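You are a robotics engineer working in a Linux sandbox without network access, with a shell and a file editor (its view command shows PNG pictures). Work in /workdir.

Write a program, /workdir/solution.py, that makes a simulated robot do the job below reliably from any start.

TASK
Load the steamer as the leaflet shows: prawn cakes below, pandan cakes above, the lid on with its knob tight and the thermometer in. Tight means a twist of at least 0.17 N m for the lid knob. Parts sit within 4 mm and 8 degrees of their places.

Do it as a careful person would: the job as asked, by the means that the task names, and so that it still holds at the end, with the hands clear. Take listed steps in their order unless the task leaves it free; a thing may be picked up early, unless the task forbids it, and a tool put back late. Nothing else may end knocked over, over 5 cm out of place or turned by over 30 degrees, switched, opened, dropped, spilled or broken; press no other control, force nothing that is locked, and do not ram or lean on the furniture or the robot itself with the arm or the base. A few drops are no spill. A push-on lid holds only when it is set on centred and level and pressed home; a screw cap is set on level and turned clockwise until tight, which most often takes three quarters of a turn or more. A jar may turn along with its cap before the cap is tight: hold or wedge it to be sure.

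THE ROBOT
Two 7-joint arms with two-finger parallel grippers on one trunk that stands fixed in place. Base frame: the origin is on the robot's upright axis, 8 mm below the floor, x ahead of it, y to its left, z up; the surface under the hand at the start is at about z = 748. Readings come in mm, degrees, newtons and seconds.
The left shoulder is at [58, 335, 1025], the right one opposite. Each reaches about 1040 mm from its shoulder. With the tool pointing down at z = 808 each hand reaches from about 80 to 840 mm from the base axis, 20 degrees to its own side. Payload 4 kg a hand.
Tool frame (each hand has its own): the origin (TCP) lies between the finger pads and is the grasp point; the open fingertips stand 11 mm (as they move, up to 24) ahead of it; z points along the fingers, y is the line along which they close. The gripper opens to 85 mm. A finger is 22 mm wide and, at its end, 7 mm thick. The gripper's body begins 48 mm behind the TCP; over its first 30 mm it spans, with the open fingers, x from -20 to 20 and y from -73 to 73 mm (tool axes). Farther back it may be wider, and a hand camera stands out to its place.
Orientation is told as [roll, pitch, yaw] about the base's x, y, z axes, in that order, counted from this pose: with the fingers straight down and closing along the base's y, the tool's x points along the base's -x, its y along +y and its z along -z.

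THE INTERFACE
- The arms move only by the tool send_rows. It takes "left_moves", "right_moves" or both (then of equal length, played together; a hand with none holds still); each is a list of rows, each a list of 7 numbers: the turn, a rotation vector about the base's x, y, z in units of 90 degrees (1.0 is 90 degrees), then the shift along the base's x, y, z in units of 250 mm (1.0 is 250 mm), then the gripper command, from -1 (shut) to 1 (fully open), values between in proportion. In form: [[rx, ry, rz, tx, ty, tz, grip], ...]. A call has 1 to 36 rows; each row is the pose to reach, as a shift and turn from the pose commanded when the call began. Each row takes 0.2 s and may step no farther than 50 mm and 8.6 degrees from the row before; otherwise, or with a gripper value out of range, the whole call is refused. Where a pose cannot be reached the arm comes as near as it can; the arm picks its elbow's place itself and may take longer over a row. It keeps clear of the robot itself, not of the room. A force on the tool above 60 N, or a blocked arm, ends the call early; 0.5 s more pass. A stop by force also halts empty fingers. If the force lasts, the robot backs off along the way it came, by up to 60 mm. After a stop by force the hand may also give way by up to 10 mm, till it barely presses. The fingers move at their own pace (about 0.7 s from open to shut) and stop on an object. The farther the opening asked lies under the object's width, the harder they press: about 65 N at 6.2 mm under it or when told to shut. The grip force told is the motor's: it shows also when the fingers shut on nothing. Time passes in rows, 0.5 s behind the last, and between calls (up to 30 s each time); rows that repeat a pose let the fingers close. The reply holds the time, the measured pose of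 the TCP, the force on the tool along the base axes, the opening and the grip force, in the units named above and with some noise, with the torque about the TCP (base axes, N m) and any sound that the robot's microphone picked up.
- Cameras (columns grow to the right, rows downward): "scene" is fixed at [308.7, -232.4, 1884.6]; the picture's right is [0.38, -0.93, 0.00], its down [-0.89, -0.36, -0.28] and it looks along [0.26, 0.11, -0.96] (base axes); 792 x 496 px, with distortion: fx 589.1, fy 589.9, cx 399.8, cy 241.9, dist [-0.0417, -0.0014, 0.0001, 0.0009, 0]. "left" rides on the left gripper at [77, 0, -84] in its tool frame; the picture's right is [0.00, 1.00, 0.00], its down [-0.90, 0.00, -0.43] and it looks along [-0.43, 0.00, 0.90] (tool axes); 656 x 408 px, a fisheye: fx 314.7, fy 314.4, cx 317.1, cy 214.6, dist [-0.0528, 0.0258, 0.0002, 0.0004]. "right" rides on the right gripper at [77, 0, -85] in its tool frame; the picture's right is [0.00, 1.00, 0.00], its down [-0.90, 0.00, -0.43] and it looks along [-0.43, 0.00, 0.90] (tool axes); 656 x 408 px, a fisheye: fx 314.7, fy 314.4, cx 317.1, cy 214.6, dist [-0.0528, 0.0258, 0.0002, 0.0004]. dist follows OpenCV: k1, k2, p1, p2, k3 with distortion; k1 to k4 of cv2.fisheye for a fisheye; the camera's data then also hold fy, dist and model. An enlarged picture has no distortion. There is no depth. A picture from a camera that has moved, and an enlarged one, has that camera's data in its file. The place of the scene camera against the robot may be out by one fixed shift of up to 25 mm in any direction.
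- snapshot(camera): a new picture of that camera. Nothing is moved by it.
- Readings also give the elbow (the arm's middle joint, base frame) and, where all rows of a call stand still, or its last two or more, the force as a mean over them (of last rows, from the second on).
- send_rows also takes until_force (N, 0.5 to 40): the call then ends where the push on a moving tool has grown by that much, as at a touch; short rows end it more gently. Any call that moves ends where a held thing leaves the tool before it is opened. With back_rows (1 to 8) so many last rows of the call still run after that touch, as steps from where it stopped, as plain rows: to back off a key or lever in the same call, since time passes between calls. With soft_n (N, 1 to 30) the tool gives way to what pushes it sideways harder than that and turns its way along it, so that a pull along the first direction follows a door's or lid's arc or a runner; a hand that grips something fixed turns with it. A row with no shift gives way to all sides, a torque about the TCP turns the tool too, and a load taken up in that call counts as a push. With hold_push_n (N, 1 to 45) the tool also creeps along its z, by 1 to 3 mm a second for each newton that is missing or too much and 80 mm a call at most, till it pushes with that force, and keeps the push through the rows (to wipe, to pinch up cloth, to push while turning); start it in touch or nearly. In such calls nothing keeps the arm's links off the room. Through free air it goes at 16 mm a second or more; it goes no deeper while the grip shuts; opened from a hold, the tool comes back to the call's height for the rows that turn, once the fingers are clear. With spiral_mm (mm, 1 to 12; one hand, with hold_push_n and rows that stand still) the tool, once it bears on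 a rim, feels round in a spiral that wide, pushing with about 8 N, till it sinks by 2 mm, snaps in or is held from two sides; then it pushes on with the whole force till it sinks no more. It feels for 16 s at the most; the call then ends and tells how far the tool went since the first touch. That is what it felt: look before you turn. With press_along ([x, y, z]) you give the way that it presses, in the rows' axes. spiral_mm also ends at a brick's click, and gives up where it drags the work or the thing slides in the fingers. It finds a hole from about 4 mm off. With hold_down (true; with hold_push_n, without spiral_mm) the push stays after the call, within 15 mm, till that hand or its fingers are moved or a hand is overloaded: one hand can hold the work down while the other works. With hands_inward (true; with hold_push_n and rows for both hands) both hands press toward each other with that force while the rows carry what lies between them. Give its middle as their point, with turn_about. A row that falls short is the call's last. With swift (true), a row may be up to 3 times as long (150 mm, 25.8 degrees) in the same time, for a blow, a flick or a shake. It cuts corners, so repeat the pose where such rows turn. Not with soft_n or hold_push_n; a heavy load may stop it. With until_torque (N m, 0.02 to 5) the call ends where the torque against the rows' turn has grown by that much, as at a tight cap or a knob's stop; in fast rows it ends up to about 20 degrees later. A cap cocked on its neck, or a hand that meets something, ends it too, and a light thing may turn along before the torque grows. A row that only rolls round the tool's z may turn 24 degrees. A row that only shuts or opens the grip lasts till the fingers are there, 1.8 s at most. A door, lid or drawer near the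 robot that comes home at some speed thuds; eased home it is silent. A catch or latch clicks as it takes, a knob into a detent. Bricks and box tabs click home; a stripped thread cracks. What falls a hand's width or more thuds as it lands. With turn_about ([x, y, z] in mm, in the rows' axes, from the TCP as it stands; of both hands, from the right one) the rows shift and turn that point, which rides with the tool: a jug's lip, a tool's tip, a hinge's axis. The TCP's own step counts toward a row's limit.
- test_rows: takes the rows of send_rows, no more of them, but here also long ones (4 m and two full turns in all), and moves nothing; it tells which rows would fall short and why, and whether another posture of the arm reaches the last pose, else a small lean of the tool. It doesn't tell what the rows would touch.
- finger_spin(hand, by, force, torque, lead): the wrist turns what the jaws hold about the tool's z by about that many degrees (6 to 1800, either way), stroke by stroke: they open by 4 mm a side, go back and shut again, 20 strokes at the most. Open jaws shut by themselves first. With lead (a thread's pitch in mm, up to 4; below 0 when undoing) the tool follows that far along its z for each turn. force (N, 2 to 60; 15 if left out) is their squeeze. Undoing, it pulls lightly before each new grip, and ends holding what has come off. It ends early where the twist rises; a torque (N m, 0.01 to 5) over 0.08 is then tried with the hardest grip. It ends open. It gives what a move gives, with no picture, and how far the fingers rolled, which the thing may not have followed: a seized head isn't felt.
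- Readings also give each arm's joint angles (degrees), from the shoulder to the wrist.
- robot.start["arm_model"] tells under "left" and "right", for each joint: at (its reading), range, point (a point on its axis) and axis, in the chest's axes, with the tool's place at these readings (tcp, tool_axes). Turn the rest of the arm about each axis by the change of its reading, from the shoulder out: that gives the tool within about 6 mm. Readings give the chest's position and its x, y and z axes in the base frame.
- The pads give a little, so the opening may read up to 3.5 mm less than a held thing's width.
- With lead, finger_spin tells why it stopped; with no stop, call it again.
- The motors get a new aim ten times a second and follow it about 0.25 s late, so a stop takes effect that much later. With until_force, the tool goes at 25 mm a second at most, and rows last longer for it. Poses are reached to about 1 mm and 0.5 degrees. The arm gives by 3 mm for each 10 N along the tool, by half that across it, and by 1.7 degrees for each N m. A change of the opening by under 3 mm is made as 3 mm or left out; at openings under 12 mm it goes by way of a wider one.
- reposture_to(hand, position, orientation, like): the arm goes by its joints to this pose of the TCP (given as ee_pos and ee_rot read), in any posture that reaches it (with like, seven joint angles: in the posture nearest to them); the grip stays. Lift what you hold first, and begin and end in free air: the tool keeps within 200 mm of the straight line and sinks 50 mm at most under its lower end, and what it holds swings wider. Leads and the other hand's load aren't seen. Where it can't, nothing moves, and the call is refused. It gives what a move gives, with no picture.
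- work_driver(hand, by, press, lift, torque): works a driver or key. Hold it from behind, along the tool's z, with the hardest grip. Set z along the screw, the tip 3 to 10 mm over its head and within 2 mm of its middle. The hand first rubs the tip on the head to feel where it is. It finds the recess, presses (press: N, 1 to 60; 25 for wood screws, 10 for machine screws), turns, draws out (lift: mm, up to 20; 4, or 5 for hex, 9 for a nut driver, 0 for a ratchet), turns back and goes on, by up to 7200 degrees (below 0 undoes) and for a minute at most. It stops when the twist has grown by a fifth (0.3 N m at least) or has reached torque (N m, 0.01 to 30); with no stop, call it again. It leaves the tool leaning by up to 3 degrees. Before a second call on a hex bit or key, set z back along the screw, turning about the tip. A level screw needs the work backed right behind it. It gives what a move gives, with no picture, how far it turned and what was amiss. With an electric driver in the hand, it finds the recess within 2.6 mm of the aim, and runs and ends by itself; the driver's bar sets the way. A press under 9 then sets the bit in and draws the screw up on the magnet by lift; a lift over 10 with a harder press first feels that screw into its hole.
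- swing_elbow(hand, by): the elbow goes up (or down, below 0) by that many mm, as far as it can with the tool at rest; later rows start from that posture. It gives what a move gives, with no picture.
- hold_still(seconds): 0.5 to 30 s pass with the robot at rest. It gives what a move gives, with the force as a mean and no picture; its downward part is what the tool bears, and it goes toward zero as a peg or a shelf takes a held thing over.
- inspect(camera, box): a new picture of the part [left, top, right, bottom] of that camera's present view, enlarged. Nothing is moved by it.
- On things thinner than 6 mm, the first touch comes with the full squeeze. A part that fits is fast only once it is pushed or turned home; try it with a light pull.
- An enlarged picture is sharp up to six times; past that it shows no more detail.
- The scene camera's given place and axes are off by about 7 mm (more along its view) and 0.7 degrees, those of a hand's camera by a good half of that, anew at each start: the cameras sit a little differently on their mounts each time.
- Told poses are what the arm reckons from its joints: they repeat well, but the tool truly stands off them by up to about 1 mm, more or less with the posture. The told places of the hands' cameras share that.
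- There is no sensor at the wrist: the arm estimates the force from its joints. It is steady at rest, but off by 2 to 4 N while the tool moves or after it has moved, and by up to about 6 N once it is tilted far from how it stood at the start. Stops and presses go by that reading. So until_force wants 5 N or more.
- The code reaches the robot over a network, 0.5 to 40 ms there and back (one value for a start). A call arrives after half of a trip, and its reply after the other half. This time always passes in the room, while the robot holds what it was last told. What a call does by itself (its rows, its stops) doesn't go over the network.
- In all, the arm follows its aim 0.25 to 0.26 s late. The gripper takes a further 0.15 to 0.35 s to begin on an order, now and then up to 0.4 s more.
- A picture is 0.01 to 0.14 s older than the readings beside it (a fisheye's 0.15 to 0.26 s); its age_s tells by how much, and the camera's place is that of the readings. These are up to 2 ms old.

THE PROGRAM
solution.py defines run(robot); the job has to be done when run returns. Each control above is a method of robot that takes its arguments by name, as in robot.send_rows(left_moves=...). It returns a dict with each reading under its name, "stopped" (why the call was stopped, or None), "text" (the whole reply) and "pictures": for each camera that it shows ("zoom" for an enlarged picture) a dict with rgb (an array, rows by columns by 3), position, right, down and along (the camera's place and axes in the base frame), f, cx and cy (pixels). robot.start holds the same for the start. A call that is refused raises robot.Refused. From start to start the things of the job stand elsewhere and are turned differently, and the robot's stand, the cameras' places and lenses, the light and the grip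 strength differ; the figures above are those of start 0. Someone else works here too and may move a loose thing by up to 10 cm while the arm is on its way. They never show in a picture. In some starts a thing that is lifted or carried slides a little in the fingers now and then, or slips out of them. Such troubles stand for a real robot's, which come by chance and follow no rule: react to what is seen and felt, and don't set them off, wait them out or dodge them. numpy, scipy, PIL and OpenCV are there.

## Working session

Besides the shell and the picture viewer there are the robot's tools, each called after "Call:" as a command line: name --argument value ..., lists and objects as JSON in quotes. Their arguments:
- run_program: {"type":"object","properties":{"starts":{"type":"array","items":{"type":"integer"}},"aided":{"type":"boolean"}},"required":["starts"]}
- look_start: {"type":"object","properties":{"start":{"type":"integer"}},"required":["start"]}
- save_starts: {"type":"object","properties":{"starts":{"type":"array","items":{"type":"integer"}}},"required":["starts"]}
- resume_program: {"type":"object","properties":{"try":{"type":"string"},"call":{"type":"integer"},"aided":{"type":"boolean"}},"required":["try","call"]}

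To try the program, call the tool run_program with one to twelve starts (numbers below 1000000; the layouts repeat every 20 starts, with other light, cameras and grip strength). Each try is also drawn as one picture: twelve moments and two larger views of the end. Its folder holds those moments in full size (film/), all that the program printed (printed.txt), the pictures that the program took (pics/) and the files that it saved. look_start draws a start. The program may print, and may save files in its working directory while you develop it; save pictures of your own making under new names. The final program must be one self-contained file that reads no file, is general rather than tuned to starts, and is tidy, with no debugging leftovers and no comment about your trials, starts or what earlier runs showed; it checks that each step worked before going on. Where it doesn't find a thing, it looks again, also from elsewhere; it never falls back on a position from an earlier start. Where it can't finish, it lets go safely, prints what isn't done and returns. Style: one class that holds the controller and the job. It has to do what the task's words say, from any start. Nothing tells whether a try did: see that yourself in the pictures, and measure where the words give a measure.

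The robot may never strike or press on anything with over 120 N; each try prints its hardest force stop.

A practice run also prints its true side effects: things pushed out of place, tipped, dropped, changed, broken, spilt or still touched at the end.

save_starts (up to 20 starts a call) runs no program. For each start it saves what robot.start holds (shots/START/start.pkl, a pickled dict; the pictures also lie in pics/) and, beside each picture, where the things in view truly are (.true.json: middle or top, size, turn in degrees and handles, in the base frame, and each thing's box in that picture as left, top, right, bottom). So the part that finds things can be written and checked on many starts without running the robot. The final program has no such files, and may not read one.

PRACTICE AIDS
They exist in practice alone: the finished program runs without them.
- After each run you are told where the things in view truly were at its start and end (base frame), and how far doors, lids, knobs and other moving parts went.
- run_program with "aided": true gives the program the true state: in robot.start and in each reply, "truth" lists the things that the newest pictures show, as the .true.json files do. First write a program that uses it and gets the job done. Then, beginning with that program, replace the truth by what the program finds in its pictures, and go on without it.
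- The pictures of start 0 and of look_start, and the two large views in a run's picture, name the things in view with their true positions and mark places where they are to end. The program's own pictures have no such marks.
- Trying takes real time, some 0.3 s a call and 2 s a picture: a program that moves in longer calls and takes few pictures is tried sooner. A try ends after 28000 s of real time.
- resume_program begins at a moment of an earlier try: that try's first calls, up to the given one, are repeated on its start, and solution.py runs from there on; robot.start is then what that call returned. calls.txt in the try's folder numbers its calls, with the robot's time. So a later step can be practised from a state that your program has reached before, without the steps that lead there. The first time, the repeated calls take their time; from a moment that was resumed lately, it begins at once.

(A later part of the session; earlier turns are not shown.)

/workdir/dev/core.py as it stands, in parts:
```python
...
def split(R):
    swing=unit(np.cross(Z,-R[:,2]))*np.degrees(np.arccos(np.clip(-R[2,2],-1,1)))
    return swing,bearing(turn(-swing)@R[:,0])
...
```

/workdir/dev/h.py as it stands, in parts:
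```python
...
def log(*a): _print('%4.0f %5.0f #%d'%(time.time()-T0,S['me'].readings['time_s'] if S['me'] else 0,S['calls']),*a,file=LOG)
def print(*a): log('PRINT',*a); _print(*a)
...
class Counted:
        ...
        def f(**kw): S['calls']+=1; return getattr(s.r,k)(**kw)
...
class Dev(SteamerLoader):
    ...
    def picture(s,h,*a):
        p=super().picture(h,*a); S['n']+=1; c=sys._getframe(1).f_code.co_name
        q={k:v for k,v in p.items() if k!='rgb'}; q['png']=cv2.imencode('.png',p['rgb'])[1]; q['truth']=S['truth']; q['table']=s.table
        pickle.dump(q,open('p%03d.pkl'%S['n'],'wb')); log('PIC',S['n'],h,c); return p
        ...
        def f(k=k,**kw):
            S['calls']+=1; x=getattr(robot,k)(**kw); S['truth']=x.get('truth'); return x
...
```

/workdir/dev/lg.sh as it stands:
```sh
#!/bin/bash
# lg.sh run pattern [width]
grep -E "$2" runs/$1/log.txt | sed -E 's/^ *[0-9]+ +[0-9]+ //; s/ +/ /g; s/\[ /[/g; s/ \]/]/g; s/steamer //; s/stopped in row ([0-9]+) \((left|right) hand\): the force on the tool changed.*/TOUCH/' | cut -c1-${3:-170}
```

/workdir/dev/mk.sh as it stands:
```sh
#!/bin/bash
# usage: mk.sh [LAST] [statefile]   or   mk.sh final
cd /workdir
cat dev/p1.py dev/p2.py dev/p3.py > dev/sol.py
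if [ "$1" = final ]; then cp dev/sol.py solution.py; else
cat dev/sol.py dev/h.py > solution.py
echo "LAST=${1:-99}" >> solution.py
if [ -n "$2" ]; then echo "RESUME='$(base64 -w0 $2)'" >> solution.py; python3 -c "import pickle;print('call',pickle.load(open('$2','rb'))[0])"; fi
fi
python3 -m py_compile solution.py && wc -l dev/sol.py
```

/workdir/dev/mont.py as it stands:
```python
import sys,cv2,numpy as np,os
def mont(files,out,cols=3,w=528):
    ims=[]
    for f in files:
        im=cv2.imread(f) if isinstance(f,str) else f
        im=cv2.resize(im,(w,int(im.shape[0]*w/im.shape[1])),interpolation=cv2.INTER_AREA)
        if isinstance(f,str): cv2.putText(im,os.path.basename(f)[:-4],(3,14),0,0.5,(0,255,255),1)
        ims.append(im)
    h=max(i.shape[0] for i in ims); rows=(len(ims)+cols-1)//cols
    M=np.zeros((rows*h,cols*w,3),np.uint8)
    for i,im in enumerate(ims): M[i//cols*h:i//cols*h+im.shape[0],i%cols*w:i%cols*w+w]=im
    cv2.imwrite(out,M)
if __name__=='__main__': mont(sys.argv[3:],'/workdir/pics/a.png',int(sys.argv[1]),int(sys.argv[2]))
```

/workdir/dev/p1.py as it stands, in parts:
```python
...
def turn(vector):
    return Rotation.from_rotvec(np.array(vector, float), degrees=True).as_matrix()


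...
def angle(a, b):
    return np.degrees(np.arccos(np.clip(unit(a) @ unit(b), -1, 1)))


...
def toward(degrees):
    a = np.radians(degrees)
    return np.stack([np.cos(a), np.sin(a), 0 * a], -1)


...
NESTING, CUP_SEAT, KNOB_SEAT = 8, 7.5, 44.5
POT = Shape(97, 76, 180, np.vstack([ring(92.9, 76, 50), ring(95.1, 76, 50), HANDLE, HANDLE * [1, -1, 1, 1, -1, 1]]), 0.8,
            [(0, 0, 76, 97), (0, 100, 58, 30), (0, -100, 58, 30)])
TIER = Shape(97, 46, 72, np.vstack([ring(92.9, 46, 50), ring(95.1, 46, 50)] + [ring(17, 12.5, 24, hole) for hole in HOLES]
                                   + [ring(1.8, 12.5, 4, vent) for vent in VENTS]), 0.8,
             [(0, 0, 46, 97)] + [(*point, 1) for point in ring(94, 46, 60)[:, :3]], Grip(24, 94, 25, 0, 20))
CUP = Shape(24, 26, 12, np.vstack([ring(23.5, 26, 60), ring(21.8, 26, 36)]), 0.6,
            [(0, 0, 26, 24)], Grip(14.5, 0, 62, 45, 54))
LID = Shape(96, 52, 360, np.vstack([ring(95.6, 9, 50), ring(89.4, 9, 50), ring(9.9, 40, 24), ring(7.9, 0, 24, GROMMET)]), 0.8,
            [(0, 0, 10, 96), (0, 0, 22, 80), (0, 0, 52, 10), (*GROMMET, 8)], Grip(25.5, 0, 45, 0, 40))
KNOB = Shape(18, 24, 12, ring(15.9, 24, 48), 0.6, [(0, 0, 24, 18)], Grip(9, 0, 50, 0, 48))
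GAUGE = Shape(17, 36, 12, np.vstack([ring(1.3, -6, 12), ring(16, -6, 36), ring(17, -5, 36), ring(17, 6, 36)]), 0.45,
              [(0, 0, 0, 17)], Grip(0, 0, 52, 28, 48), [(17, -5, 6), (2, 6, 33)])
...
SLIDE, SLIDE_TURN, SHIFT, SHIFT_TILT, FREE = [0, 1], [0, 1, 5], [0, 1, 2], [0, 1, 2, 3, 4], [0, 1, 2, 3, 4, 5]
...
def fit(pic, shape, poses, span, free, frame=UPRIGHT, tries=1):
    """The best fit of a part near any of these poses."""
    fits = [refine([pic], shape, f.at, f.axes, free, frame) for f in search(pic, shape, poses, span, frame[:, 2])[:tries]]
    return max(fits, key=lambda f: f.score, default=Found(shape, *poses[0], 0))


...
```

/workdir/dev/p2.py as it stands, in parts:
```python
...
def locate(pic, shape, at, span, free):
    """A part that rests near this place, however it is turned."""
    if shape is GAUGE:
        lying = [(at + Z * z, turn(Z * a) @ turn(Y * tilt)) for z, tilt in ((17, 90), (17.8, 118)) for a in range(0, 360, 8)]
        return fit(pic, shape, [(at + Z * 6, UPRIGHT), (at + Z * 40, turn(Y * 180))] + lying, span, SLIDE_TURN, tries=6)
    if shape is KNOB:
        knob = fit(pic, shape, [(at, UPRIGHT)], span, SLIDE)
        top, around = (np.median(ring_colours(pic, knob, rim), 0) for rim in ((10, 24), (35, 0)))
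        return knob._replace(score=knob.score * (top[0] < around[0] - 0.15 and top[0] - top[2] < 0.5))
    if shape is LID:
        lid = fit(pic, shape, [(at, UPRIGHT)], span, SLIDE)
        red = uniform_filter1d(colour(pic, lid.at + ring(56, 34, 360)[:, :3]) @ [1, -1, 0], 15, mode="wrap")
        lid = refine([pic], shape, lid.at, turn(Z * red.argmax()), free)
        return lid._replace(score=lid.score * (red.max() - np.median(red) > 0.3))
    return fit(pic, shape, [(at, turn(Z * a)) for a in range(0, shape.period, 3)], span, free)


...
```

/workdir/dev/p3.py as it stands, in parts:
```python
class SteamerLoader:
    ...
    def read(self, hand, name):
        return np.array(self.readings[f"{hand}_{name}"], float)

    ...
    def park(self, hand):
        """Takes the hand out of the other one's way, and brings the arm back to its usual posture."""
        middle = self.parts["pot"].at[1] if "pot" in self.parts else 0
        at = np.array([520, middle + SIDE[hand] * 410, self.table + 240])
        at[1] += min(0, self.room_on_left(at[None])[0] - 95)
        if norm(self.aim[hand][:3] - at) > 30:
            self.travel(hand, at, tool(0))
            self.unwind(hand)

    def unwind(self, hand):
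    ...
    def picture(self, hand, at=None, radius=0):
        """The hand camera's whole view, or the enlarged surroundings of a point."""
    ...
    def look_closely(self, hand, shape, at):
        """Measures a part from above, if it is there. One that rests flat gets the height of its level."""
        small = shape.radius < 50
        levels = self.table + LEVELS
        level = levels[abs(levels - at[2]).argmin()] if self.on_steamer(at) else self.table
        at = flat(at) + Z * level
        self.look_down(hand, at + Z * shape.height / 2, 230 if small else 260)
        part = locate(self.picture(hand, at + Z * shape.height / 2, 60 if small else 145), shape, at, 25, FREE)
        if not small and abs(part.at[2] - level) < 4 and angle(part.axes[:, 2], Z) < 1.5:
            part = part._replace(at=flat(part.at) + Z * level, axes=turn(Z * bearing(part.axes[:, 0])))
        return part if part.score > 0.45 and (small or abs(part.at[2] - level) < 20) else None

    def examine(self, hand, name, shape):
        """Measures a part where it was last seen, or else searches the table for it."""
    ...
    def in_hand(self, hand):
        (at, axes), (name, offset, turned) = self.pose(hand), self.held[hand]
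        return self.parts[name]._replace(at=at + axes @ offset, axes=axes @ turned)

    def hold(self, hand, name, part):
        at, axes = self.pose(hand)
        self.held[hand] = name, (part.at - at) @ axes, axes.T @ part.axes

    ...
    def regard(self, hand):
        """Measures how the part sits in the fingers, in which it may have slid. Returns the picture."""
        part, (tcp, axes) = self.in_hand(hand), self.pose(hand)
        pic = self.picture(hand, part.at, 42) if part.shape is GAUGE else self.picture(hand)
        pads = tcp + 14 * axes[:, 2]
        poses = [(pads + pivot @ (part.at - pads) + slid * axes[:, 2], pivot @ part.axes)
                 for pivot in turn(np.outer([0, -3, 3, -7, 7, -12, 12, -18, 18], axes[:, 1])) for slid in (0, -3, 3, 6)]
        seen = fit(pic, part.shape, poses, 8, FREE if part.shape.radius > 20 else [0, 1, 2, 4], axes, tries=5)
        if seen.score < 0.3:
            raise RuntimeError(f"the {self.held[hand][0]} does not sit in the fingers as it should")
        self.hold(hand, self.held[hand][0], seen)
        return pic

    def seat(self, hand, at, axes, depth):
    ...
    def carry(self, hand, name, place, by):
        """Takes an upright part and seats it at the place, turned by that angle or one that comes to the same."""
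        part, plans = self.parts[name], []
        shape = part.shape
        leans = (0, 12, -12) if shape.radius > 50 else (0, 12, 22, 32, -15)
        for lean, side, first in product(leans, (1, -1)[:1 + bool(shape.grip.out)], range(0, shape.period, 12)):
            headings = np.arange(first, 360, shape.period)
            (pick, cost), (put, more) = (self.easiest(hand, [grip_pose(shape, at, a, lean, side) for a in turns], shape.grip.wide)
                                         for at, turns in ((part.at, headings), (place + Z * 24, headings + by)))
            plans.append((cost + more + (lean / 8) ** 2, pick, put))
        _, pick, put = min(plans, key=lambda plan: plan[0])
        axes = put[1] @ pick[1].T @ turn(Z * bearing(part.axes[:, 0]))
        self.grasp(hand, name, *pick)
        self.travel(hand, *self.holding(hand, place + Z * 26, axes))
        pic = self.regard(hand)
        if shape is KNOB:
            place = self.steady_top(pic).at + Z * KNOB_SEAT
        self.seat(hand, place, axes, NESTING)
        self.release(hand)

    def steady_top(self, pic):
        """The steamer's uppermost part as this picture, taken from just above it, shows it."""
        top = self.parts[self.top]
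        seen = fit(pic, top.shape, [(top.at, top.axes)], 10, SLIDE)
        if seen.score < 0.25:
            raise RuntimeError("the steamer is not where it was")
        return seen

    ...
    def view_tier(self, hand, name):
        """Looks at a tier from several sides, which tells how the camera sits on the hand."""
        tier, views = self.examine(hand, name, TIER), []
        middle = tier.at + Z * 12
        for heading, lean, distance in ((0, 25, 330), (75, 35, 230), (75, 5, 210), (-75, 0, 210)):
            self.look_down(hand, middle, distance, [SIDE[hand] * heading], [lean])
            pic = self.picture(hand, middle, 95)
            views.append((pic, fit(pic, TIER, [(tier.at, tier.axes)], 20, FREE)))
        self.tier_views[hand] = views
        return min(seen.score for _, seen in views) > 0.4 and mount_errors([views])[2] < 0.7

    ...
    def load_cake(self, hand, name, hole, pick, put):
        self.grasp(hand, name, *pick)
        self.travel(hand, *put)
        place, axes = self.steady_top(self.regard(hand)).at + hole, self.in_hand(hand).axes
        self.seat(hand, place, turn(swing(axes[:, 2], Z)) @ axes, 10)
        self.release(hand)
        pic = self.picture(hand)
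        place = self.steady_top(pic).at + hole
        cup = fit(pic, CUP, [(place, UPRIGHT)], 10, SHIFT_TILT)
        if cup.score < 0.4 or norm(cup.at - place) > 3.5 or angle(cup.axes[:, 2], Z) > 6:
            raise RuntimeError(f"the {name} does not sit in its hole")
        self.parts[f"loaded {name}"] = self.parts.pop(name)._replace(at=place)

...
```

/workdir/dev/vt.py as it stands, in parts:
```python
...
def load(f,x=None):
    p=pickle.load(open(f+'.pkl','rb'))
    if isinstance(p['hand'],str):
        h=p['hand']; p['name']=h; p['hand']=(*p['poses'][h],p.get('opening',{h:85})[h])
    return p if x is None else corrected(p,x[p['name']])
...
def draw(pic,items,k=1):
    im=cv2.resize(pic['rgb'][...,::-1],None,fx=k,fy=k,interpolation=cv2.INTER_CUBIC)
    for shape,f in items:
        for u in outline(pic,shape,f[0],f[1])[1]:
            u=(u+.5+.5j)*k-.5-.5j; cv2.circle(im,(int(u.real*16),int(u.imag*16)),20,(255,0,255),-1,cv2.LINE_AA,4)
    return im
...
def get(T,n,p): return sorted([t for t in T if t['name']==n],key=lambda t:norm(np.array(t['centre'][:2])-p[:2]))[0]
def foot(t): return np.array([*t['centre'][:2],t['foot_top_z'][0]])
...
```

```bash
cd /workdir && dev/lg.sh 019_start4 "STEP|look_closely |view_tier |table|Setb|steady_top " | grep -v PIC | head -40; cat dev/vt.py
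```

```text
#0 STEP 0 view_tier
#6 locate look_closely tier [618.1 202.9 741.1] yaw 56.0 tilt 5.2 score 0.52 ERR [-2.8 0.8 5.] yaw 1.0 ttilt 0
#8 fit view_tier tier [616.9 202.8 739.7] yaw 55.6 tilt 4.8 score 0.55 ERR [-4. -0. 3.6] yaw 0.6 ttilt 0
#10 fit view_tier tier [619.3 200.4 738.2] yaw 55.5 tilt 5.7 score 0.44 ERR [-2. -2.7 2.] yaw 0.5 ttilt 0
#12 fit view_tier tier [619.3 200.2 739.1] yaw 55.8 tilt 3.1 score 0.46 ERR [-0.9 -2.5 3.1] yaw 0.8 ttilt 0
#14 fit view_tier tier [618. 206.8 734.3] yaw 55.4 tilt 0.2 score 0.98 ERR [-1. 3.8 -1.7] yaw 0.4 ttilt 0
#14 STEP 1 view_tier
#19 locate look_closely tier [624.8 -251.2 740.5] yaw 54.5 tilt 5.6 score 0.27 ERR [1. 2.6 4.4] yaw -2.5 ttilt 0
#25 locate look_closely tier [625.2 -256.9 743.9] yaw 58.0 tilt 7.4 score 0.28 ERR [0.6 -0.3 7.8] yaw 1.0 ttilt 0
#29 locate look_closely tier [619.8 -253.3 741.9] yaw 56.8 tilt 2.4 score 0.22 ERR [-5.8 -0.2 5.8] yaw -0.2 ttilt 0
#33 locate look_closely tier [623.8 -256.4 742.] yaw 57.0 tilt 4.0 score 0.30 ERR [-2.9 -0.9 5.9] yaw 0.0 ttilt 0
#41 locate look_closely tier [622.3 -257.4 744.5] yaw 57.2 tilt 2.3 score 0.22 ERR [-3.2 -2.6 8.4] yaw 0.2 ttilt 0
#45 locate look_closely tier [624. -259.9 744.6] yaw 62.7 tilt 5.4 score 0.22 ERR [0.1 -5.3 8.5] yaw 5.7 ttilt 0
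#49 locate look_closely tier [624.2 -250.7 745.6] yaw 54.4 tilt 10.7 score 0.25 ERR [1.8 0.9 9.2] yaw -2.6 ttilt 0
#53 locate look_closely tier [624.5 -251.4 741.4] yaw 54.7 tilt 5.3 score 0.28 ERR [0.6 2.6 5.3] yaw -2.3 ttilt 0
#57 locate look_closely tier [624.3 -250. 743.3] yaw 54.3 tilt 7.5 score 0.26 ERR [1.3 3.5 7.1] yaw -2.7 ttilt 0
#57 PRINT Setback: the upper tier is nowhere to be seen
#63 locate look_closely tier [624.5 -260.5 745.5] yaw 63.8 tilt 7.6 score 0.24 ERR [1. -4.8 9.3] yaw 6.8 ttilt 0
#69 locate look_closely tier [619.5 -258.3 744.2] yaw 51.6 tilt 7.5 score 0.22 ERR [-8.9 -2.5 8.] yaw -5.4 ttilt 0
#73 locate look_closely tier [622.3 -251.7 741.1] yaw 56.2 tilt 3.2 score 0.30 ERR [-2.7 1.5 5.1] yaw -0.8 ttilt 0
#77 locate look_closely tier [625.2 -253.6 739.9] yaw 57.5 tilt 6.3 score 0.48 ERR [-3. 1.6 3.7] yaw 0.5 ttilt 0
#79 fit view_tier tier [624.2 -254.6 737.7] yaw 56.9 tilt 3.7 score 0.57 ERR [-3.1 0.1 1.7] yaw -0.1 ttilt 0
#81 fit view_tier tier [627.1 -252.6 734.5] yaw 57.1 tilt 4.4 score 0.56 ERR [-0.6 1.7 -1.6] yaw 0.1 ttilt 0
#83 fit view_tier tier [624.9 -249.7 732.1] yaw 56.8 tilt 0.3 score 0.98 ERR [-1.2 4.3 -3.9] yaw -0.2 ttilt 0
#85 fit view_tier tier [626.5 -257.5 738.1] yaw 57.2 tilt 2.5 score 0.49 ERR [-0.5 -3.6 2.1] yaw 0.2 ttilt 0
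#85 STEP 2 survey
#90 locate look_closely pot [563.6 -31.6 738.5] yaw 95.7 tilt 3.5 score 0.75 ERR [-1.1 -0.3 2.4] yaw 0.7 ttilt 0
#105 table 738.5627410559822 {'left': array([-1.7, -1.4, -1.9, 0.2, 0.2, -0.4]), 'right': array([-0.1, -2. , -4.2, 0.2, 0.1, -0.7])} clutter 1026
#105 STEP 3 stack
#107 locate look_closely pot [566.1 -29.1 736.9] yaw 95.6 tilt 1.6 score 0.80 ERR [1.7 0.8 0.8] yaw 0.6 ttilt 0
#109 locate look_closely tier [618.7 202.7 734.1] yaw 55.8 tilt 0.1 score 0.96 ERR [-0.4 -0.3 -1.9] yaw 0.8 ttilt 0
#123 locate look_closely tier [567.3 -29.9 802.2] yaw 60.1 tilt 0.1 score 0.88 ERR [0.2 0.2 -1.8] yaw 0.1 ttilt 0
#137 locate look_closely tier [566.3 -30.3 802.1] yaw 59.9 tilt 0.1 score 0.88 ERR [0.3 -0.2 -1.9] yaw 0.9 ttilt 0
#151 locate look_closely tier [566.2 -29.6 802.2] yaw 59.5 tilt 0.1 score 0.88 ERR [0.2 0.4 -1.8] yaw 0.5 ttilt 0
#151 STEP 4 fill
#159 fit steady_top tier [566.9 -28.4 802.2] yaw 59.5 tilt 0.1 score 0.55 ERR [0.9 1.6 -1.8] yaw 0.5 ttilt 0
#164 fit steady_top tier [566.1 -28.8 802.2] yaw 59.5 tilt 0.1 score 0.75 ERR [0.2 1.2 -1.8] yaw 0.5 ttilt 0
#167 locate look_closely tier [565.8 -30. 802.3] yaw 59.5 tilt 0.1 score 0.85 ERR [-0.2 -0. -1.7] yaw 0.5 ttilt 0
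#168 PRINT Setback: the prawn cake 6 does not sit in its hole
#179 fit steady_top tier [566.1 -29.2 802.3] yaw 59.5 tilt 0.1 score 0.37 ERR [0. 0.8 -1.7] yaw -0.5 ttilt 0
import sys,pickle,glob,time,os
sys.path.insert(0,'/workdir/dev')
from sol import *
from mont import mont
np.set_printoptions(precision=2,suppress=True,linewidth=220)
def load(f,x=None):
    p=pickle.load(open(f+'.pkl','rb'))
    if isinstance(p['hand'],str):
        h=p['hand']; p['name']=h; p['hand']=(*p['poses'][h],p.get('opening',{h:85})[h])
    return p if x is None else corrected(p,x[p['name']])
def corrected(pic,x):
    A=np.stack([pic['right'],pic['down'],pic['along']],1); B=A@turn(x[3:6])
    return {**pic,'position':pic['position']+A@x[:3],'right':B[:,0],'down':B[:,1],'along':B[:,2]}
def draw(pic,items,k=1):
    im=cv2.resize(pic['rgb'][...,::-1],None,fx=k,fy=k,interpolation=cv2.INTER_CUBIC)
    for shape,f in items:
        for u in outline(pic,shape,f[0],f[1])[1]:
            u=(u+.5+.5j)*k-.5-.5j; cv2.circle(im,(int(u.real*16),int(u.imag*16)),20,(255,0,255),-1,cv2.LINE_AA,4)
    return im
def truth(run): return pickle.load(open(run+'/truth.pkl','rb'))
def get(T,n,p): return sorted([t for t in T if t['name']==n],key=lambda t:norm(np.array(t['centre'][:2])-p[:2]))[0]
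def foot(t): return np.array([*t['centre'][:2],t['foot_top_z'][0]])
import json
def shot(s,h):
    st=pickle.load(open(f'/workdir/shots/{s}/start.pkl','rb')); p=dict(st['pictures'][h])
    p['hand']=(np.array(st[h+'_ee_pos']),Rotation.from_euler('xyz',st[h+'_ee_rot'],degrees=True).as_matrix()@np.diag([-1.,1,-1]),85)
    T={}
    for c in('scene','left','right'):
        for t in json.load(open(f'/workdir/shots/{s}/pics/000_{c}.true.json'))['things']: T[(t['name'],tuple(t['centre']))]=t
    return p,list(T.values())
SHOTS=list(range(20))+list(range(200,260))
```

```bash
cd /workdir && cat >> dev/vt.py <<'E'
def pl(run,n):
    p=pickle.load(open(f'/workdir/runs/{run}/p{n:03d}.pkl','rb')); p['rgb']=cv2.imdecode(p.pop('png'),1); return p
def drawf(pic,fs,k=1): return draw(pic,[(f.shape,(f.at,f.axes)) for f in fs],k)
def pics_of(run,caller):
    return [int(l.split('PIC')[1].split()[0]) for l in open(f'/workdir/runs/{run}/log.txt') if ' PIC ' in l and l.split()[-1]==caller]
def sheet(ims,cols,w,out='/workdir/pics/a.png'):
    h=int(max(i.shape[0]*w/i.shape[1] for i in ims)); S=np.zeros((-(-len(ims)//cols)*h,cols*w,3),np.uint8)
    for k,i in enumerate(ims):
        j=cv2.resize(i,(w,int(i.shape[0]*w/i.shape[1])),interpolation=cv2.INTER_AREA); S[k//cols*h:k//cols*h+len(j),k%cols*w:k%cols*w+w]=j
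    cv2.imwrite(out,S)
E
cat > dev/u1.py <<'E'
from vt import *
ims=[]
for run,n in(('019_start0',30),('019_start0',39),('019_start1',50),('019_start4',62),('019_start0',40),('019_start1',51)):
    p=pl(run,n); ims.append(p['rgb'][130:408,170:470,::-1])
sheet(ims,3,520)
E
python3 dev/u1.py
```

```text
(no output)
```

View /workdir/pics/a.png

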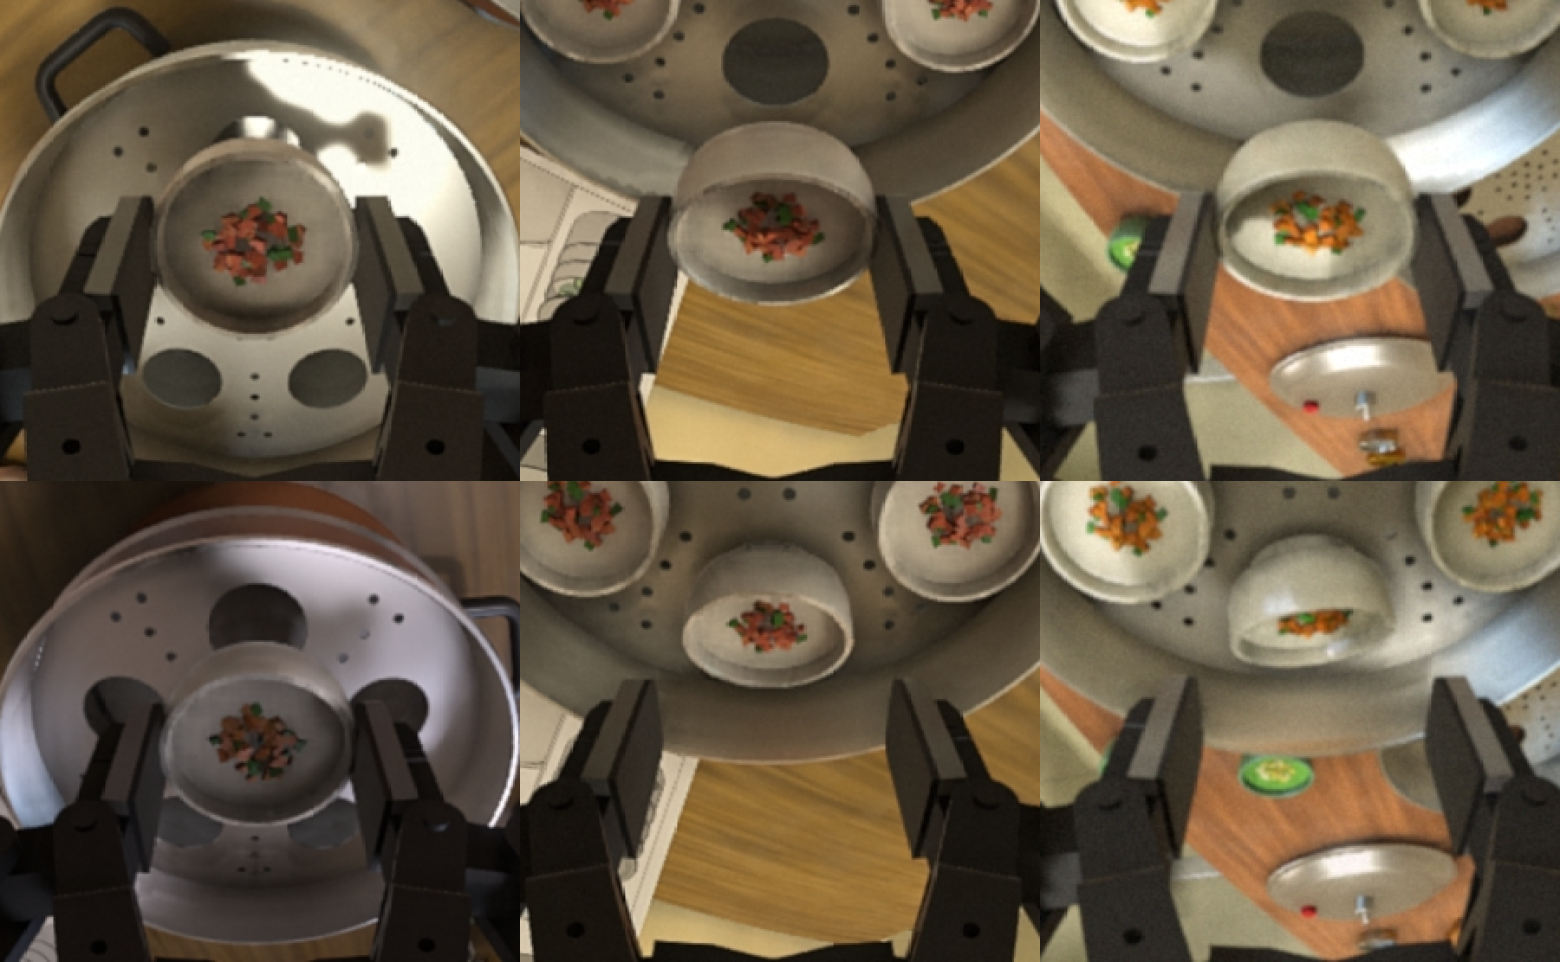

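```bash
cd /workdir && cat > dev/u2.py <<'E'
from vt import *
for run in('019_start4','019_start14','019_start1'):
  for n in (pics_of(run,'look_closely')[:4]+pics_of(run,'view_tier')):
    p=pl(run,n); c=p['position']+p['along']*250; t=get(p['truth'],'steamer tier',c); f=foot(t)
    at=np.array([f[0]+6,f[1]-5,745.]); t0=time.time()
    g=fit(p,TIER,[(at+Z*z,turn(Z*a)) for a in range(0,72,3) for z in range(-24,19,6)],25,FREE,tries=3); t1=time.time()-t0
    print(run,n,'%.1fs'%t1,g.at-f,'tilt %.1f sc %.2f'%(angle(g.axes[:,2],Z),g.score))
E
python3 dev/u2.py
```

```text
019_start4 2 0.7s [-2.78 -0.01 -3.6 ] tilt 0.1 sc 0.96
019_start4 8 1.0s [-2.88 -0.24 -5.47] tilt 0.5 sc 0.98
019_start4 11 1.0s [-2.93 -0.29 -5.59] tilt 0.4 sc 0.96
019_start4 13 1.0s [-3.49 -0.03 -6.25] tilt 0.4 sc 0.97
019_start4 3 0.9s [-3.37 -0.29 -3.49] tilt 0.3 sc 0.97
019_start4 4 0.7s [-0.81 -2.52 -4.12] tilt 0.4 sc 0.94
019_start4 5 0.7s [-1.52 -4.08 -2.77] tilt 0.2 sc 0.96
019_start4 6 0.6s [-0.59  6.68 -6.7 ] tilt 1.8 sc 0.59
019_start4 37 0.9s [-2.85 -0.06 -5.36] tilt 0.3 sc 0.98
019_start4 38 0.7s [ 0.33  1.34 -5.88] tilt 0.4 sc 0.96
019_start4 39 0.7s [-1.08  4.29 -3.88] tilt 0.3 sc 0.98
019_start4 40 0.6s [-0.81 -5.9  -3.72] tilt 0.2 sc 0.98
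019_start14 2 1.0s [0.78 1.73 0.16] tilt 0.4 sc 0.96
019_start14 4 0.9s [1.62 2.72 0.29] tilt 0.4 sc 0.96
019_start14 7 0.9s [3.02 1.97 0.44] tilt 0.8 sc 0.96
019_start14 9 0.9s [1.54 2.65 0.57] tilt 0.5 sc 0.96
019_start1 2 1.0s [ 7.85 -1.94  2.99] tilt 0.5 sc 0.95
019_start1 7 1.0s [ 5.77 -5.59  2.54] tilt 0.4 sc 0.93
019_start1 13 1.0s [1.5  1.34 1.48] tilt 0.2 sc 0.94
019_start1 19 0.2s [0.39 0.73 2.81] tilt 0.6 sc 0.58
019_start1 3 0.9s [ 5.8  -5.88  2.45] tilt 0.5 sc 0.97
019_start1 4 0.7s [6.44 3.99 3.6 ] tilt 0.4 sc 0.95
019_start1 5 0.6s [6.68 3.64 0.47] tilt 0.7 sc 0.95
019_start1 6 0.7s [-4.2  -7.08  0.43] tilt 0.6 sc 0.95
019_start1 8 0.9s [ 6.2  -5.36  2.79] tilt 0.4 sc 0.97
019_start1 9 0.7s [6.31 3.75 3.73] tilt 0.4 sc 0.94
019_start1 10 0.6s [6.75 4.62 0.38] tilt 0.8 sc 0.95
019_start1 11 0.5s [-4.21 -7.19  0.63] tilt 0.5 sc 0.96
019_start1 14 0.7s [1.45 1.53 1.69] tilt 0.5 sc 0.97
019_start1 15 0.7s [ 1.07 -0.85  2.35] tilt 0.7 sc 0.95
019_start1 16 0.7s [ 0.51 -0.43  0.72] tilt 0.4 sc 0.97
019_start1 17 0.7s [0.35 2.51 0.79] tilt 0.3 sc 0.97
```

```bash
cd /workdir && python3 - <<'E'
import re
def sub(f,a,b):
    s=open(f).read(); assert s.count(a)==1,(f,a,s.count(a)); open(f,'w').write(s.replace(a,b))
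sub('dev/p2.py','''    if shape is LID:
        lid = fit(pic, shape, [(at, UPRIGHT)], span, SLIDE)
''','''    heights = range(-24, 25, 3) if free is FREE else [0]
    if shape is LID:
        lid = fit(pic, shape, [(at + Z * z, UPRIGHT) for z in heights], span, free[:-1], tries=3)
''')
sub('dev/p2.py','''    return fit(pic, shape, [(at, turn(Z * a)) for a in range(0, shape.period, 3)], span, free)
''','''    return fit(pic, shape, [(at + Z * z, turn(Z * a)) for z in heights for a in range(0, shape.period, 3)], span, free, tries=3)
''')
sub('dev/p3.py','''shape, at, 25, FREE)''','''shape, at, 25, SLIDE_TURN if shape is POT else FREE)''')
sub('dev/p3.py','''views.append((pic, fit(pic, TIER, [(tier.at, tier.axes)], 20, FREE)))''','''views.append((pic, fit(pic, TIER, [(tier.at + Z * z, tier.axes) for z in range(-10, 11, 2)], 20, FREE, tries=3)))''')
sub('dev/p3.py','''self.picture(hand, part.at, 42) if part.shape is GAUGE else self.picture(hand)''','''self.picture(hand, tcp + 14 * axes[:, 2], 40) if part.shape.radius < 50 else self.picture(hand)''')
sub('dev/p3.py','''        pic = self.picture(hand)
        place = self.steady_top(pic).at + hole
        cup = fit(pic, CUP, [(place, UPRIGHT)], 10, SHIFT_TILT)''','''        pic = self.picture(hand, place + Z * 20, 70)
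        place = self.steady_top(pic).at + hole
        cup = fit(pic, CUP, [(place, turn(tilt * toward(a))) for tilt in (1, 8, 16, 24) for a in range(0, 360, 45)], 15, SHIFT_TILT, tries=6)''')
sub('dev/p3.py','''        place, axes = self.steady_top(self.regard(hand)).at + hole, self.in_hand(hand).axes''','''        self.regard(hand)
        place, axes = self.steady_top(self.picture(hand)).at + hole, self.in_hand(hand).axes''')
sub('dev/p3.py','''        pic = self.regard(hand)
        if shape is KNOB:
            place = self.steady_top(pic).at + Z * KNOB_SEAT''','''        self.regard(hand)
        if shape is KNOB:
            place = self.steady_top(self.picture(hand)).at + Z * KNOB_SEAT''')
sub('dev/p3.py','''        self.hold(hand, self.held[hand][0], seen)
        return pic
''','''        self.hold(hand, self.held[hand][0], seen)
''')
sub('dev/p3.py','''slid. Returns the picture."""''','''slid."""''')
sub('dev/p3.py','''        tier, views = self.examine(hand, name, TIER), []''','''        self.unwind(hand)
        tier, views = self.examine(hand, name, TIER), []''')
sub('dev/h.py',"q['table']=s.table","q['table']=s.table; q['held']=s.in_hand(h)[1:3] if h in s.held else None; q['top']=s.parts[s.top][1:3] if s.top in s.parts else None")
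E
cat > dev/sub.py <<'E'
def sub(f,a,b,n=1):
    f='/workdir/dev/'+f+'.py'; s=open(f).read(); assert s.count(a)==n,(f,a,s.count(a)); open(f,'w').write(s.replace(a,b))
def between(f,a,z,b):
    """replace from start of a up to (not including) z"""
    f='/workdir/dev/'+f+'.py'; s=open(f).read(); assert s.count(a)==1,(f,a,s.count(a)); i=s.index(a); j=s.index(z,i+len(a)); open(f,'w').write(s[:i]+b+s[j:])
E
dev/mk.sh
```

```text
1135 dev/sol.py
```

Call:
run_program --starts '[0,1,4,14,2,3]' --aided true

```text
start 0: the program ran to its end; ended at 1012 s after 587 calls; force stops 2, the hardest at 60 N; side effects: none; picture: runs/020_start0/film.png
truly, at the start (base frame, mm): steamer pot middle [639.0, -21.0, 786.0], turned -94.0 degrees; steamer tier middle [719.0, 184.0, 771.0], turned -94.0 degrees; prawn rice cake middle [496.0, 289.0, 761.0], turned -134.0 degrees; prawn rice cake middle [708.0, 337.0, 761.0], turned -176.0 degrees; prawn rice cake middle [522.0, 420.0, 761.0], turned -156.0 degrees; prawn rice cake middle [577.0, 265.0, 761.0], turned -107.0 degrees; prawn rice cake middle [611.0, 401.0, 761.0], turned 155.0 degrees; steamer tier middle [696.0, -263.0, 771.0], turned -105.0 degrees; pandan rice cake middle [461.0, 48.0, 761.0], turned 47.0 degrees; pandan rice cake middle [538.0, 166.0, 761.0], turned -63.0 degrees; pandan rice cake middle [459.0, 141.0, 761.0], turned 2.0 degrees; pandan rice cake middle [453.0, -232.0, 761.0], turned -107.0 degrees; pandan rice cake middle [536.0, -274.0, 761.0], turned 101.0 degrees; steamer lid middle [522.0, -504.0, 774.0], turned 101.0 degrees; thermometer middle [791.0, -480.0, 769.0], turned -79.0 degrees; lid knob middle [748.0, -431.0, 760.0], turned 15.0 degrees
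truly, at the end (base frame, mm): steamer pot middle [640.0, -21.0, 786.0], turned -95.0 degrees; steamer tier middle [642.0, -21.0, 839.0], turned -95.0 degrees; prawn rice cake middle [629.0, 32.0, 836.0], turned 19.0 degrees; prawn rice cake middle [687.0, 7.0, 836.0], turned 54.0 degrees; steamer tier middle [641.0, -22.0, 877.0], turned -114.0 degrees; pandan rice cake middle [691.0, -10.0, 874.0], turned 49.0 degrees; pandan rice cake middle [591.0, -1.0, 874.0], turned -66.0 degrees; pandan rice cake middle [645.0, 30.0, 874.0], turned -83.0 degrees; pandan rice cake middle [605.0, -63.0, 874.0], turned -69.0 degrees; pandan rice cake middle [668.0, -67.0, 874.0], turned 161.0 degrees; steamer lid middle [640.0, -23.0, 918.0], turned 145.0 degrees; thermometer middle [791.0, -480.0, 769.0], turned -79.0 degrees; lid knob middle [640.0, -23.0, 945.0], turned -42.0 degrees; thermometer rest middle [682.0, -483.0, 765.0], turned -94.0 degrees; slotted steel die middle [470.0, -719.0, 758.0], turned -94.0 degrees; brass die middle [459.0, -808.0, 758.0], turned -94.0 degrees
Setback: the prawn cake 8 does not sit in its hole
Setback: the pandan cake 1 does not sit in its hole
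Setback: the pandan cake 1 does not sit in its hole
Setback: the pandan cake 1 does not sit in its hole
Setback: the knob does not go into its place
Setback: the knob does not go into its place
Setback: stopped in row 2 (left hand): the force on the tool passed its limit at 60 N (the readings are from after the stop); the commanded pose is now the measured one
Not done: straightening the lid, the thermometer

start 1: the program ran to its end; ended at 619 s after 415 calls; force stops 0; side effects: none; picture: runs/020_start1/film.png
truly, at the start (base frame, mm): steamer pot middle [549.0, -92.0, 773.0], turned -89.0 degrees; steamer tier middle [674.0, 254.0, 758.0], turned 50.0 degrees; prawn rice cake middle [484.0, 353.0, 748.0], turned -116.0 degrees; prawn rice cake middle [392.0, 282.0, 748.0], turned -96.0 degrees; prawn rice cake middle [490.0, 262.0, 748.0], turned 2.0 degrees; prawn rice cake middle [392.0, 137.0, 748.0], turned -18.0 degrees; prawn rice cake middle [437.0, 47.0, 748.0], turned -89.0 degrees; steamer tier middle [625.0, -300.0, 758.0], turned -90.0 degrees; pandan rice cake middle [606.0, 52.0, 748.0], turned 8.0 degrees; pandan rice cake middle [491.0, 129.0, 748.0], turned 152.0 degrees; pandan rice cake middle [399.0, 402.0, 748.0], turned -51.0 degrees; pandan rice cake middle [463.0, -315.0, 748.0], turned 131.0 degrees; pandan rice cake middle [375.0, -288.0, 748.0], turned 145.0 degrees; steamer lid middle [468.0, -559.0, 761.0], turned 179.0 degrees; thermometer middle [652.0, -676.0, 756.0], turned 143.0 degrees; lid knob middle [741.0, -448.0, 747.0], turned -52.0 degrees
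truly, at the end (base frame, mm): steamer pot middle [549.0, -92.0, 773.0], turned -89.0 degrees; steamer tier middle [550.0, -90.0, 826.0], turned -18.0 degrees; prawn rice cake middle [499.0, -90.0, 823.0], turned -87.0 degrees; prawn rice cake middle [592.0, -59.0, 823.0], turned 54.0 degrees; prawn rice cake middle [594.0, -122.0, 823.0], turned -90.0 degrees; steamer tier middle [549.0, -89.0, 864.0], turned -93.0 degrees; pandan rice cake middle [531.0, -138.0, 861.0], turned 54.0 degrees; pandan rice cake middle [535.0, -38.0, 861.0], turned 100.0 degrees; pandan rice cake middle [399.0, 402.0, 748.0], turned -51.0 degrees; pandan rice cake middle [500.0, -87.0, 864.0], turned 119.0 degrees; pandan rice cake middle [375.0, -288.0, 748.0], turned 145.0 degrees; steamer lid middle [468.0, -559.0, 761.0], turned 179.0 degrees; thermometer middle [652.0, -676.0, 756.0], turned 143.0 degrees; lid knob middle [741.0, -448.0, 747.0], turned -52.0 degrees; thermometer rest middle [639.0, -514.0, 752.0], turned -90.0 degrees; slotted steel die middle [446.0, -766.0, 745.0], turned -90.0 degrees
Setback: the pandan cake 2 does not sit in its hole
Setback: the pandan cake 2 does not sit in its hole
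Setback: the fingers did not close on the pandan cake 2
Setback: the pandan cake 2 does not sit in its hole
Setback: the fingers did not close on the pandan cake 2
Setback: the fingers did not close on the pandan cake 2
Setback: the fingers did not close on the pandan cake 2
Setback: the pandan cake 2 does not sit in its hole
Setback: the pandan cake 2 does not sit in its hole
Setback: the pandan cake 2 does not sit in its hole
Setback: the pandan cake 2 does not sit in its hole
Setback: the steamer is not where it was
Not done: the pandan cakes, the lid, the knob, tightening the knob, straightening the lid, the thermometer

start 4: the program ran to its end; ended at 1197 s after 622 calls; force stops 1, the hardest at 60 N; side effects: none; picture: runs/020_start4/film.png
truly, at the start (base frame, mm): steamer pot middle [565.0, -29.0, 774.0], turned -85.0 degrees; steamer tier middle [619.0, 203.0, 759.0], turned -89.0 degrees; prawn rice cake middle [545.0, 348.0, 749.0], turned 143.0 degrees; prawn rice cake middle [389.0, 277.0, 749.0], turned 83.0 degrees; prawn rice cake middle [431.0, 384.0, 749.0], turned 76.0 degrees; prawn rice cake middle [462.0, 304.0, 749.0], turned -83.0 degrees; prawn rice cake middle [662.0, 376.0, 749.0], turned 111.0 degrees; steamer tier middle [626.0, -254.0, 759.0], turned -87.0 degrees; pandan rice cake middle [392.0, 143.0, 749.0], turned -56.0 degrees; pandan rice cake middle [379.0, 11.0, 749.0], turned 103.0 degrees; pandan rice cake middle [460.0, 223.0, 749.0], turned -88.0 degrees; pandan rice cake middle [384.0, -138.0, 749.0], turned 106.0 degrees; pandan rice cake middle [405.0, -233.0, 749.0], turned -103.0 degrees; steamer lid middle [485.0, -501.0, 762.0], turned 176.0 degrees; thermometer middle [496.0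, -205.0, 757.0], turned -65.0 degrees; lid knob middle [643.0, -396.0, 748.0], turned -69.0 degrees
truly, at the end (base frame, mm): steamer pot middle [565.0, -40.0, 774.0], turned -86.0 degrees; steamer tier middle [566.0, -38.0, 827.0], turned -88.0 degrees; prawn rice cake middle [551.0, -89.0, 825.0], turned 16.0 degrees; steamer tier middle [566.0, -37.0, 865.0], turned -171.0 degrees; pandan rice cake middle [611.0, -12.0, 862.0], turned -154.0 degrees; pandan rice cake middle [558.0, 15.0, 863.0], turned -66.0 degrees; pandan rice cake middle [513.0, -31.0, 862.0], turned 28.0 degrees; pandan rice cake middle [542.0, -86.0, 862.0], turned -34.0 degrees; pandan rice cake middle [604.0, -73.0, 862.0], turned -153.0 degrees; steamer lid middle [565.0, -38.0, 906.0], turned 10.0 degrees; thermometer middle [496.0, -205.0, 757.0], turned -65.0 degrees; lid knob middle [565.0, -38.0, 932.0], turned 123.0 degrees; thermometer rest middle [644.0, -465.0, 758.0], turned -89.0 degrees; slotted steel die middle [455.0, -719.0, 746.0], turned -89.0 degrees; brass die middle [452.0, -809.0, 746.0], turned -89.0 degrees; wooden cradle middle [582.0, -817.0, 745.0], turned -89.0 degrees
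Setback: the fingers did not close on the prawn cake 6
Setback: the pandan cake 2 does not sit in its hole
Setback: stopped in row 2 (left hand): the force on the tool passed its limit at 60 N (the readings are from after the stop); the commanded pose is now the measured one
Not done: tightening the knob, straightening the lid, the thermometer

start 14: the program ran to its end; ended at 330 s after 181 calls; force stops 0; side effects: none; picture: runs/020_start14/film.png
truly, at the start (base frame, mm): steamer pot middle [575.0, 102.0, 769.0], turned -84.0 degrees; steamer tier middle [619.0, 325.0, 754.0], turned 92.0 degrees; prawn rice cake middle [368.0, 564.0, 744.0], turned 77.0 degrees; prawn rice cake middle [373.0, 384.0, 744.0], turned -93.0 degrees; prawn rice cake middle [587.0, 483.0, 744.0], turned 110.0 degrees; prawn rice cake middle [455.0, 404.0, 744.0], turned -68.0 degrees; prawn rice cake middle [474.0, 524.0, 744.0], turned -81.0 degrees; steamer tier middle [645.0, -107.0, 754.0], turned -85.0 degrees; pandan rice cake middle [448.0, 257.0, 744.0], turned -81.0 degrees; pandan rice cake middle [358.0, 175.0, 744.0], turned 127.0 degrees; pandan rice cake middle [471.0, 332.0, 744.0], turned -85.0 degrees; pandan rice cake middle [453.0, -81.0, 744.0], turned -87.0 degrees; pandan rice cake middle [421.0, -175.0, 744.0], turned -4.0 degrees; steamer lid middle [506.0, -341.0, 757.0], turned 12.0 degrees; thermometer middle [503.0, -186.0, 741.0], turned 153.0 degrees; lid knob middle [801.0, -309.0, 743.0], turned 111.0 degrees
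truly, at the end (base frame, mm): steamer pot middle [575.0, 102.0, 769.0], turned -84.0 degrees; steamer tier middle [619.0, 325.0, 754.0], turned 92.0 degrees; prawn rice cake middle [368.0, 564.0, 744.0], turned 77.0 degrees; prawn rice cake middle [373.0, 384.0, 744.0], turned -93.0 degrees; prawn rice cake middle [587.0, 483.0, 744.0], turned 110.0 degrees; prawn rice cake middle [455.0, 404.0, 744.0], turned -68.0 degrees; prawn rice cake middle [474.0, 524.0, 744.0], turned -81.0 degrees; steamer tier middle [645.0, -107.0, 754.0], turned -85.0 degrees; pandan rice cake middle [448.0, 257.0, 744.0], turned -81.0 degrees; pandan rice cake middle [358.0, 175.0, 744.0], turned 127.0 degrees; pandan rice cake middle [471.0, 332.0, 744.0], turned -85.0 degrees; pandan rice cake middle [453.0, -81.0, 744.0], turned -87.0 degrees; pandan rice cake middle [421.0, -175.0, 744.0], turned -4.0 degrees; steamer lid middle [506.0, -341.0, 757.0], turned 12.0 degrees; thermometer middle [503.0, -186.0, 741.0], turned 153.0 degrees; lid knob middle [801.0, -309.0, 743.0], turned 111.0 degrees
Setback: the upper tier is nowhere to be seen
Setback: the upper tier is nowhere to be seen
Setback: the upper tier is nowhere to be seen
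Setback: the upper tier is nowhere to be seen
Not done: measuring the right camera, surveying the table, the lower tier, the prawn cakes, the upper tier, the pandan cakes, the lid, the knob, tightening the knob, straightening the lid, the thermometer

start 2: the program ran to its end; ended at 926 s after 550 calls; force stops 0; side effects: none; picture: runs/020_start2/film.png
truly, at the start (base frame, mm): steamer pot middle [514.0, -71.0, 770.0], turned -88.0 degrees; steamer tier middle [611.0, 151.0, 755.0], turned -92.0 degrees; prawn rice cake middle [368.0, 314.0, 745.0], turned -99.0 degrees; prawn rice cake middle [459.0, 124.0, 745.0], turned 18.0 degrees; prawn rice cake middle [356.0, 230.0, 745.0], turned -112.0 degrees; prawn rice cake middle [473.0, 367.0, 745.0], turned 57.0 degrees; prawn rice cake middle [569.0, 360.0, 745.0], turned 87.0 degrees; steamer tier middle [644.0, -328.0, 755.0], turned -88.0 degrees; pandan rice cake middle [369.0, 74.0, 745.0], turned 21.0 degrees; pandan rice cake middle [453.0, 222.0, 745.0], turned -45.0 degrees; pandan rice cake middle [347.0, 391.0, 745.0], turned -62.0 degrees; pandan rice cake middle [432.0, -267.0, 745.0], turned 175.0 degrees; pandan rice cake middle [343.0, -233.0, 745.0], turned -25.0 degrees; steamer lid middle [455.0, -437.0, 758.0], turned -88.0 degrees; thermometer middle [724.0, -459.0, 742.0], turned 102.0 degrees; lid knob middle [580.0, -576.0, 744.0], turned 25.0 degrees
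truly, at the end (base frame, mm): steamer pot middle [514.0, -75.0, 770.0], turned -88.0 degrees; steamer tier middle [513.0, -77.0, 823.0], turned -89.0 degrees; prawn rice cake middle [461.0, -78.0, 820.0], turned 149.0 degrees; steamer tier middle [512.0, -76.0, 861.0], turned -94.0 degrees; pandan rice cake middle [492.0, -124.0, 858.0], turned -79.0 degrees; pandan rice cake middle [501.0, -24.0, 860.0], turned -152.0 degrees; pandan rice cake middle [459.0, -73.0, 860.0], turned -16.0 degrees; pandan rice cake middle [551.0, -114.0, 861.0], turned 113.0 degrees; pandan rice cake middle [557.0, -48.0, 858.0], turned -25.0 degrees; steamer lid middle [512.0, -75.0, 902.0], turned -88.0 degrees; thermometer middle [514.0, -130.0, 902.0], turned -153.0 degrees; lid knob middle [512.0, -75.0, 928.0], turned 74.0 degrees; thermometer rest middle [628.0, -507.0, 749.0], turned -88.0 degrees; slotted steel die middle [441.0, -764.0, 742.0], turned -88.0 degrees; brass die middle [439.0, -854.0, 742.0], turned -88.0 degrees; wooden cradle middle [569.0, -860.0, 740.0], turned -88.0 degrees
Setback: the pandan cake 1 does not sit in its hole
Setback: the knob does not go into its place
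Setback: the steamer is not where it was
Setback: the lid is not to be seen on the steamer
Setback: the lid is not to be seen on the steamer
Setback: the lid is not to be seen on the steamer
Setback: the lid is not to be seen on the steamer
Not done: the thermometer

start 3: the program ran to its end; ended at 949 s after 515 calls; force stops 2, the hardest at 60 N; side effects: none; picture: runs/020_start3/film.png
truly, at the start (base frame, mm): steamer pot middle [469.0, -3.0, 775.0], turned -87.0 degrees; steamer tier middle [538.0, 226.0, 760.0], turned -90.0 degrees; prawn rice cake middle [514.0, 403.0, 750.0], turned 6.0 degrees; prawn rice cake middle [380.0, 198.0, 750.0], turned 169.0 degrees; prawn rice cake middle [376.0, 477.0, 750.0], turned -29.0 degrees; prawn rice cake middle [341.0, 374.0, 750.0], turned 132.0 degrees; prawn rice cake middle [589.0, 377.0, 750.0], turned 4.0 degrees; steamer tier middle [538.0, -240.0, 760.0], turned -92.0 degrees; pandan rice cake middle [432.0, 383.0, 750.0], turned 56.0 degrees; pandan rice cake middle [291.0, 151.0, 750.0], turned 0.0 degrees; pandan rice cake middle [357.0, 279.0, 750.0], turned -161.0 degrees; pandan rice cake middle [336.0, -176.0, 750.0], turned 165.0 degrees; pandan rice cake middle [389.0, -251.0, 750.0], turned 0.0 degrees; steamer lid middle [380.0, -391.0, 763.0], turned -92.0 degrees; thermometer middle [365.0, -572.0, 758.0], turned 39.0 degrees; lid knob middle [713.0, -335.0, 749.0], turned -74.0 degrees
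truly, at the end (base frame, mm): steamer pot middle [471.0, -4.0, 775.0], turned -96.0 degrees; steamer tier middle [472.0, -5.0, 828.0], turned -48.0 degrees; prawn rice cake middle [431.0, -40.0, 825.0], turned 61.0 degrees; steamer tier middle [472.0, -6.0, 866.0], turned -56.0 degrees; pandan rice cake middle [428.0, -39.0, 866.0], turned 108.0 degrees; pandan rice cake middle [523.0, -8.0, 865.0], turned 20.0 degrees; pandan rice cake middle [431.0, 27.0, 863.0], turned 176.0 degrees; pandan rice cake middle [483.0, -59.0, 866.0], turned 177.0 degrees; pandan rice cake middle [491.0, 44.0, 863.0], turned 22.0 degrees; steamer lid middle [470.0, -2.0, 910.0], turned -89.0 degrees; thermometer middle [365.0, -572.0, 758.0], turned 39.0 degrees; lid knob middle [470.0, -4.0, 936.0], turned 69.0 degrees; thermometer rest middle [541.0, -455.0, 754.0], turned -92.0 degrees; slotted steel die middle [336.0, -697.0, 747.0], turned -92.0 degrees
Setback: the lower tier is not where it was
Setback: stopped in row 2 (left hand): the force on the tool passed its limit at 60 N (the readings are from after the stop); the commanded pose is now the measured one
Not done: straightening the lid, the thermometer
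```

```bash
cd /workdir && cat > dev/u1.py <<'E'
from vt import *
ims=[]
for s in (0,1,2,3):
    run=f'020_start{s}'
    for c,k in(('regard',2),('regard',9),('load_cake',2),('load_cake',11)):
        L=[n for n in pics_of(run,c)]; 
        for n in L[k:]:
            p=pl(run,n)
            if p.get('model')!='fisheye': break
        im=p['rgb'][...,::-1]; print(im.shape,end=''); ims.append(cv2.resize(im,(400,400),interpolation=cv2.INTER_AREA))
sheet(ims,4,390)
E
python3 dev/u1.py
```

```text
(656, 656, 3)(656, 656, 3)(656, 656, 3)(656, 656, 3)(656, 656, 3)(656, 656, 3)(656, 656, 3)(656, 656, 3)(656, 656, 3)(656, 656, 3)(656, 656, 3)(656, 656, 3)(656, 656, 3)(656, 656, 3)(656, 656, 3)(656, 656, 3)
```

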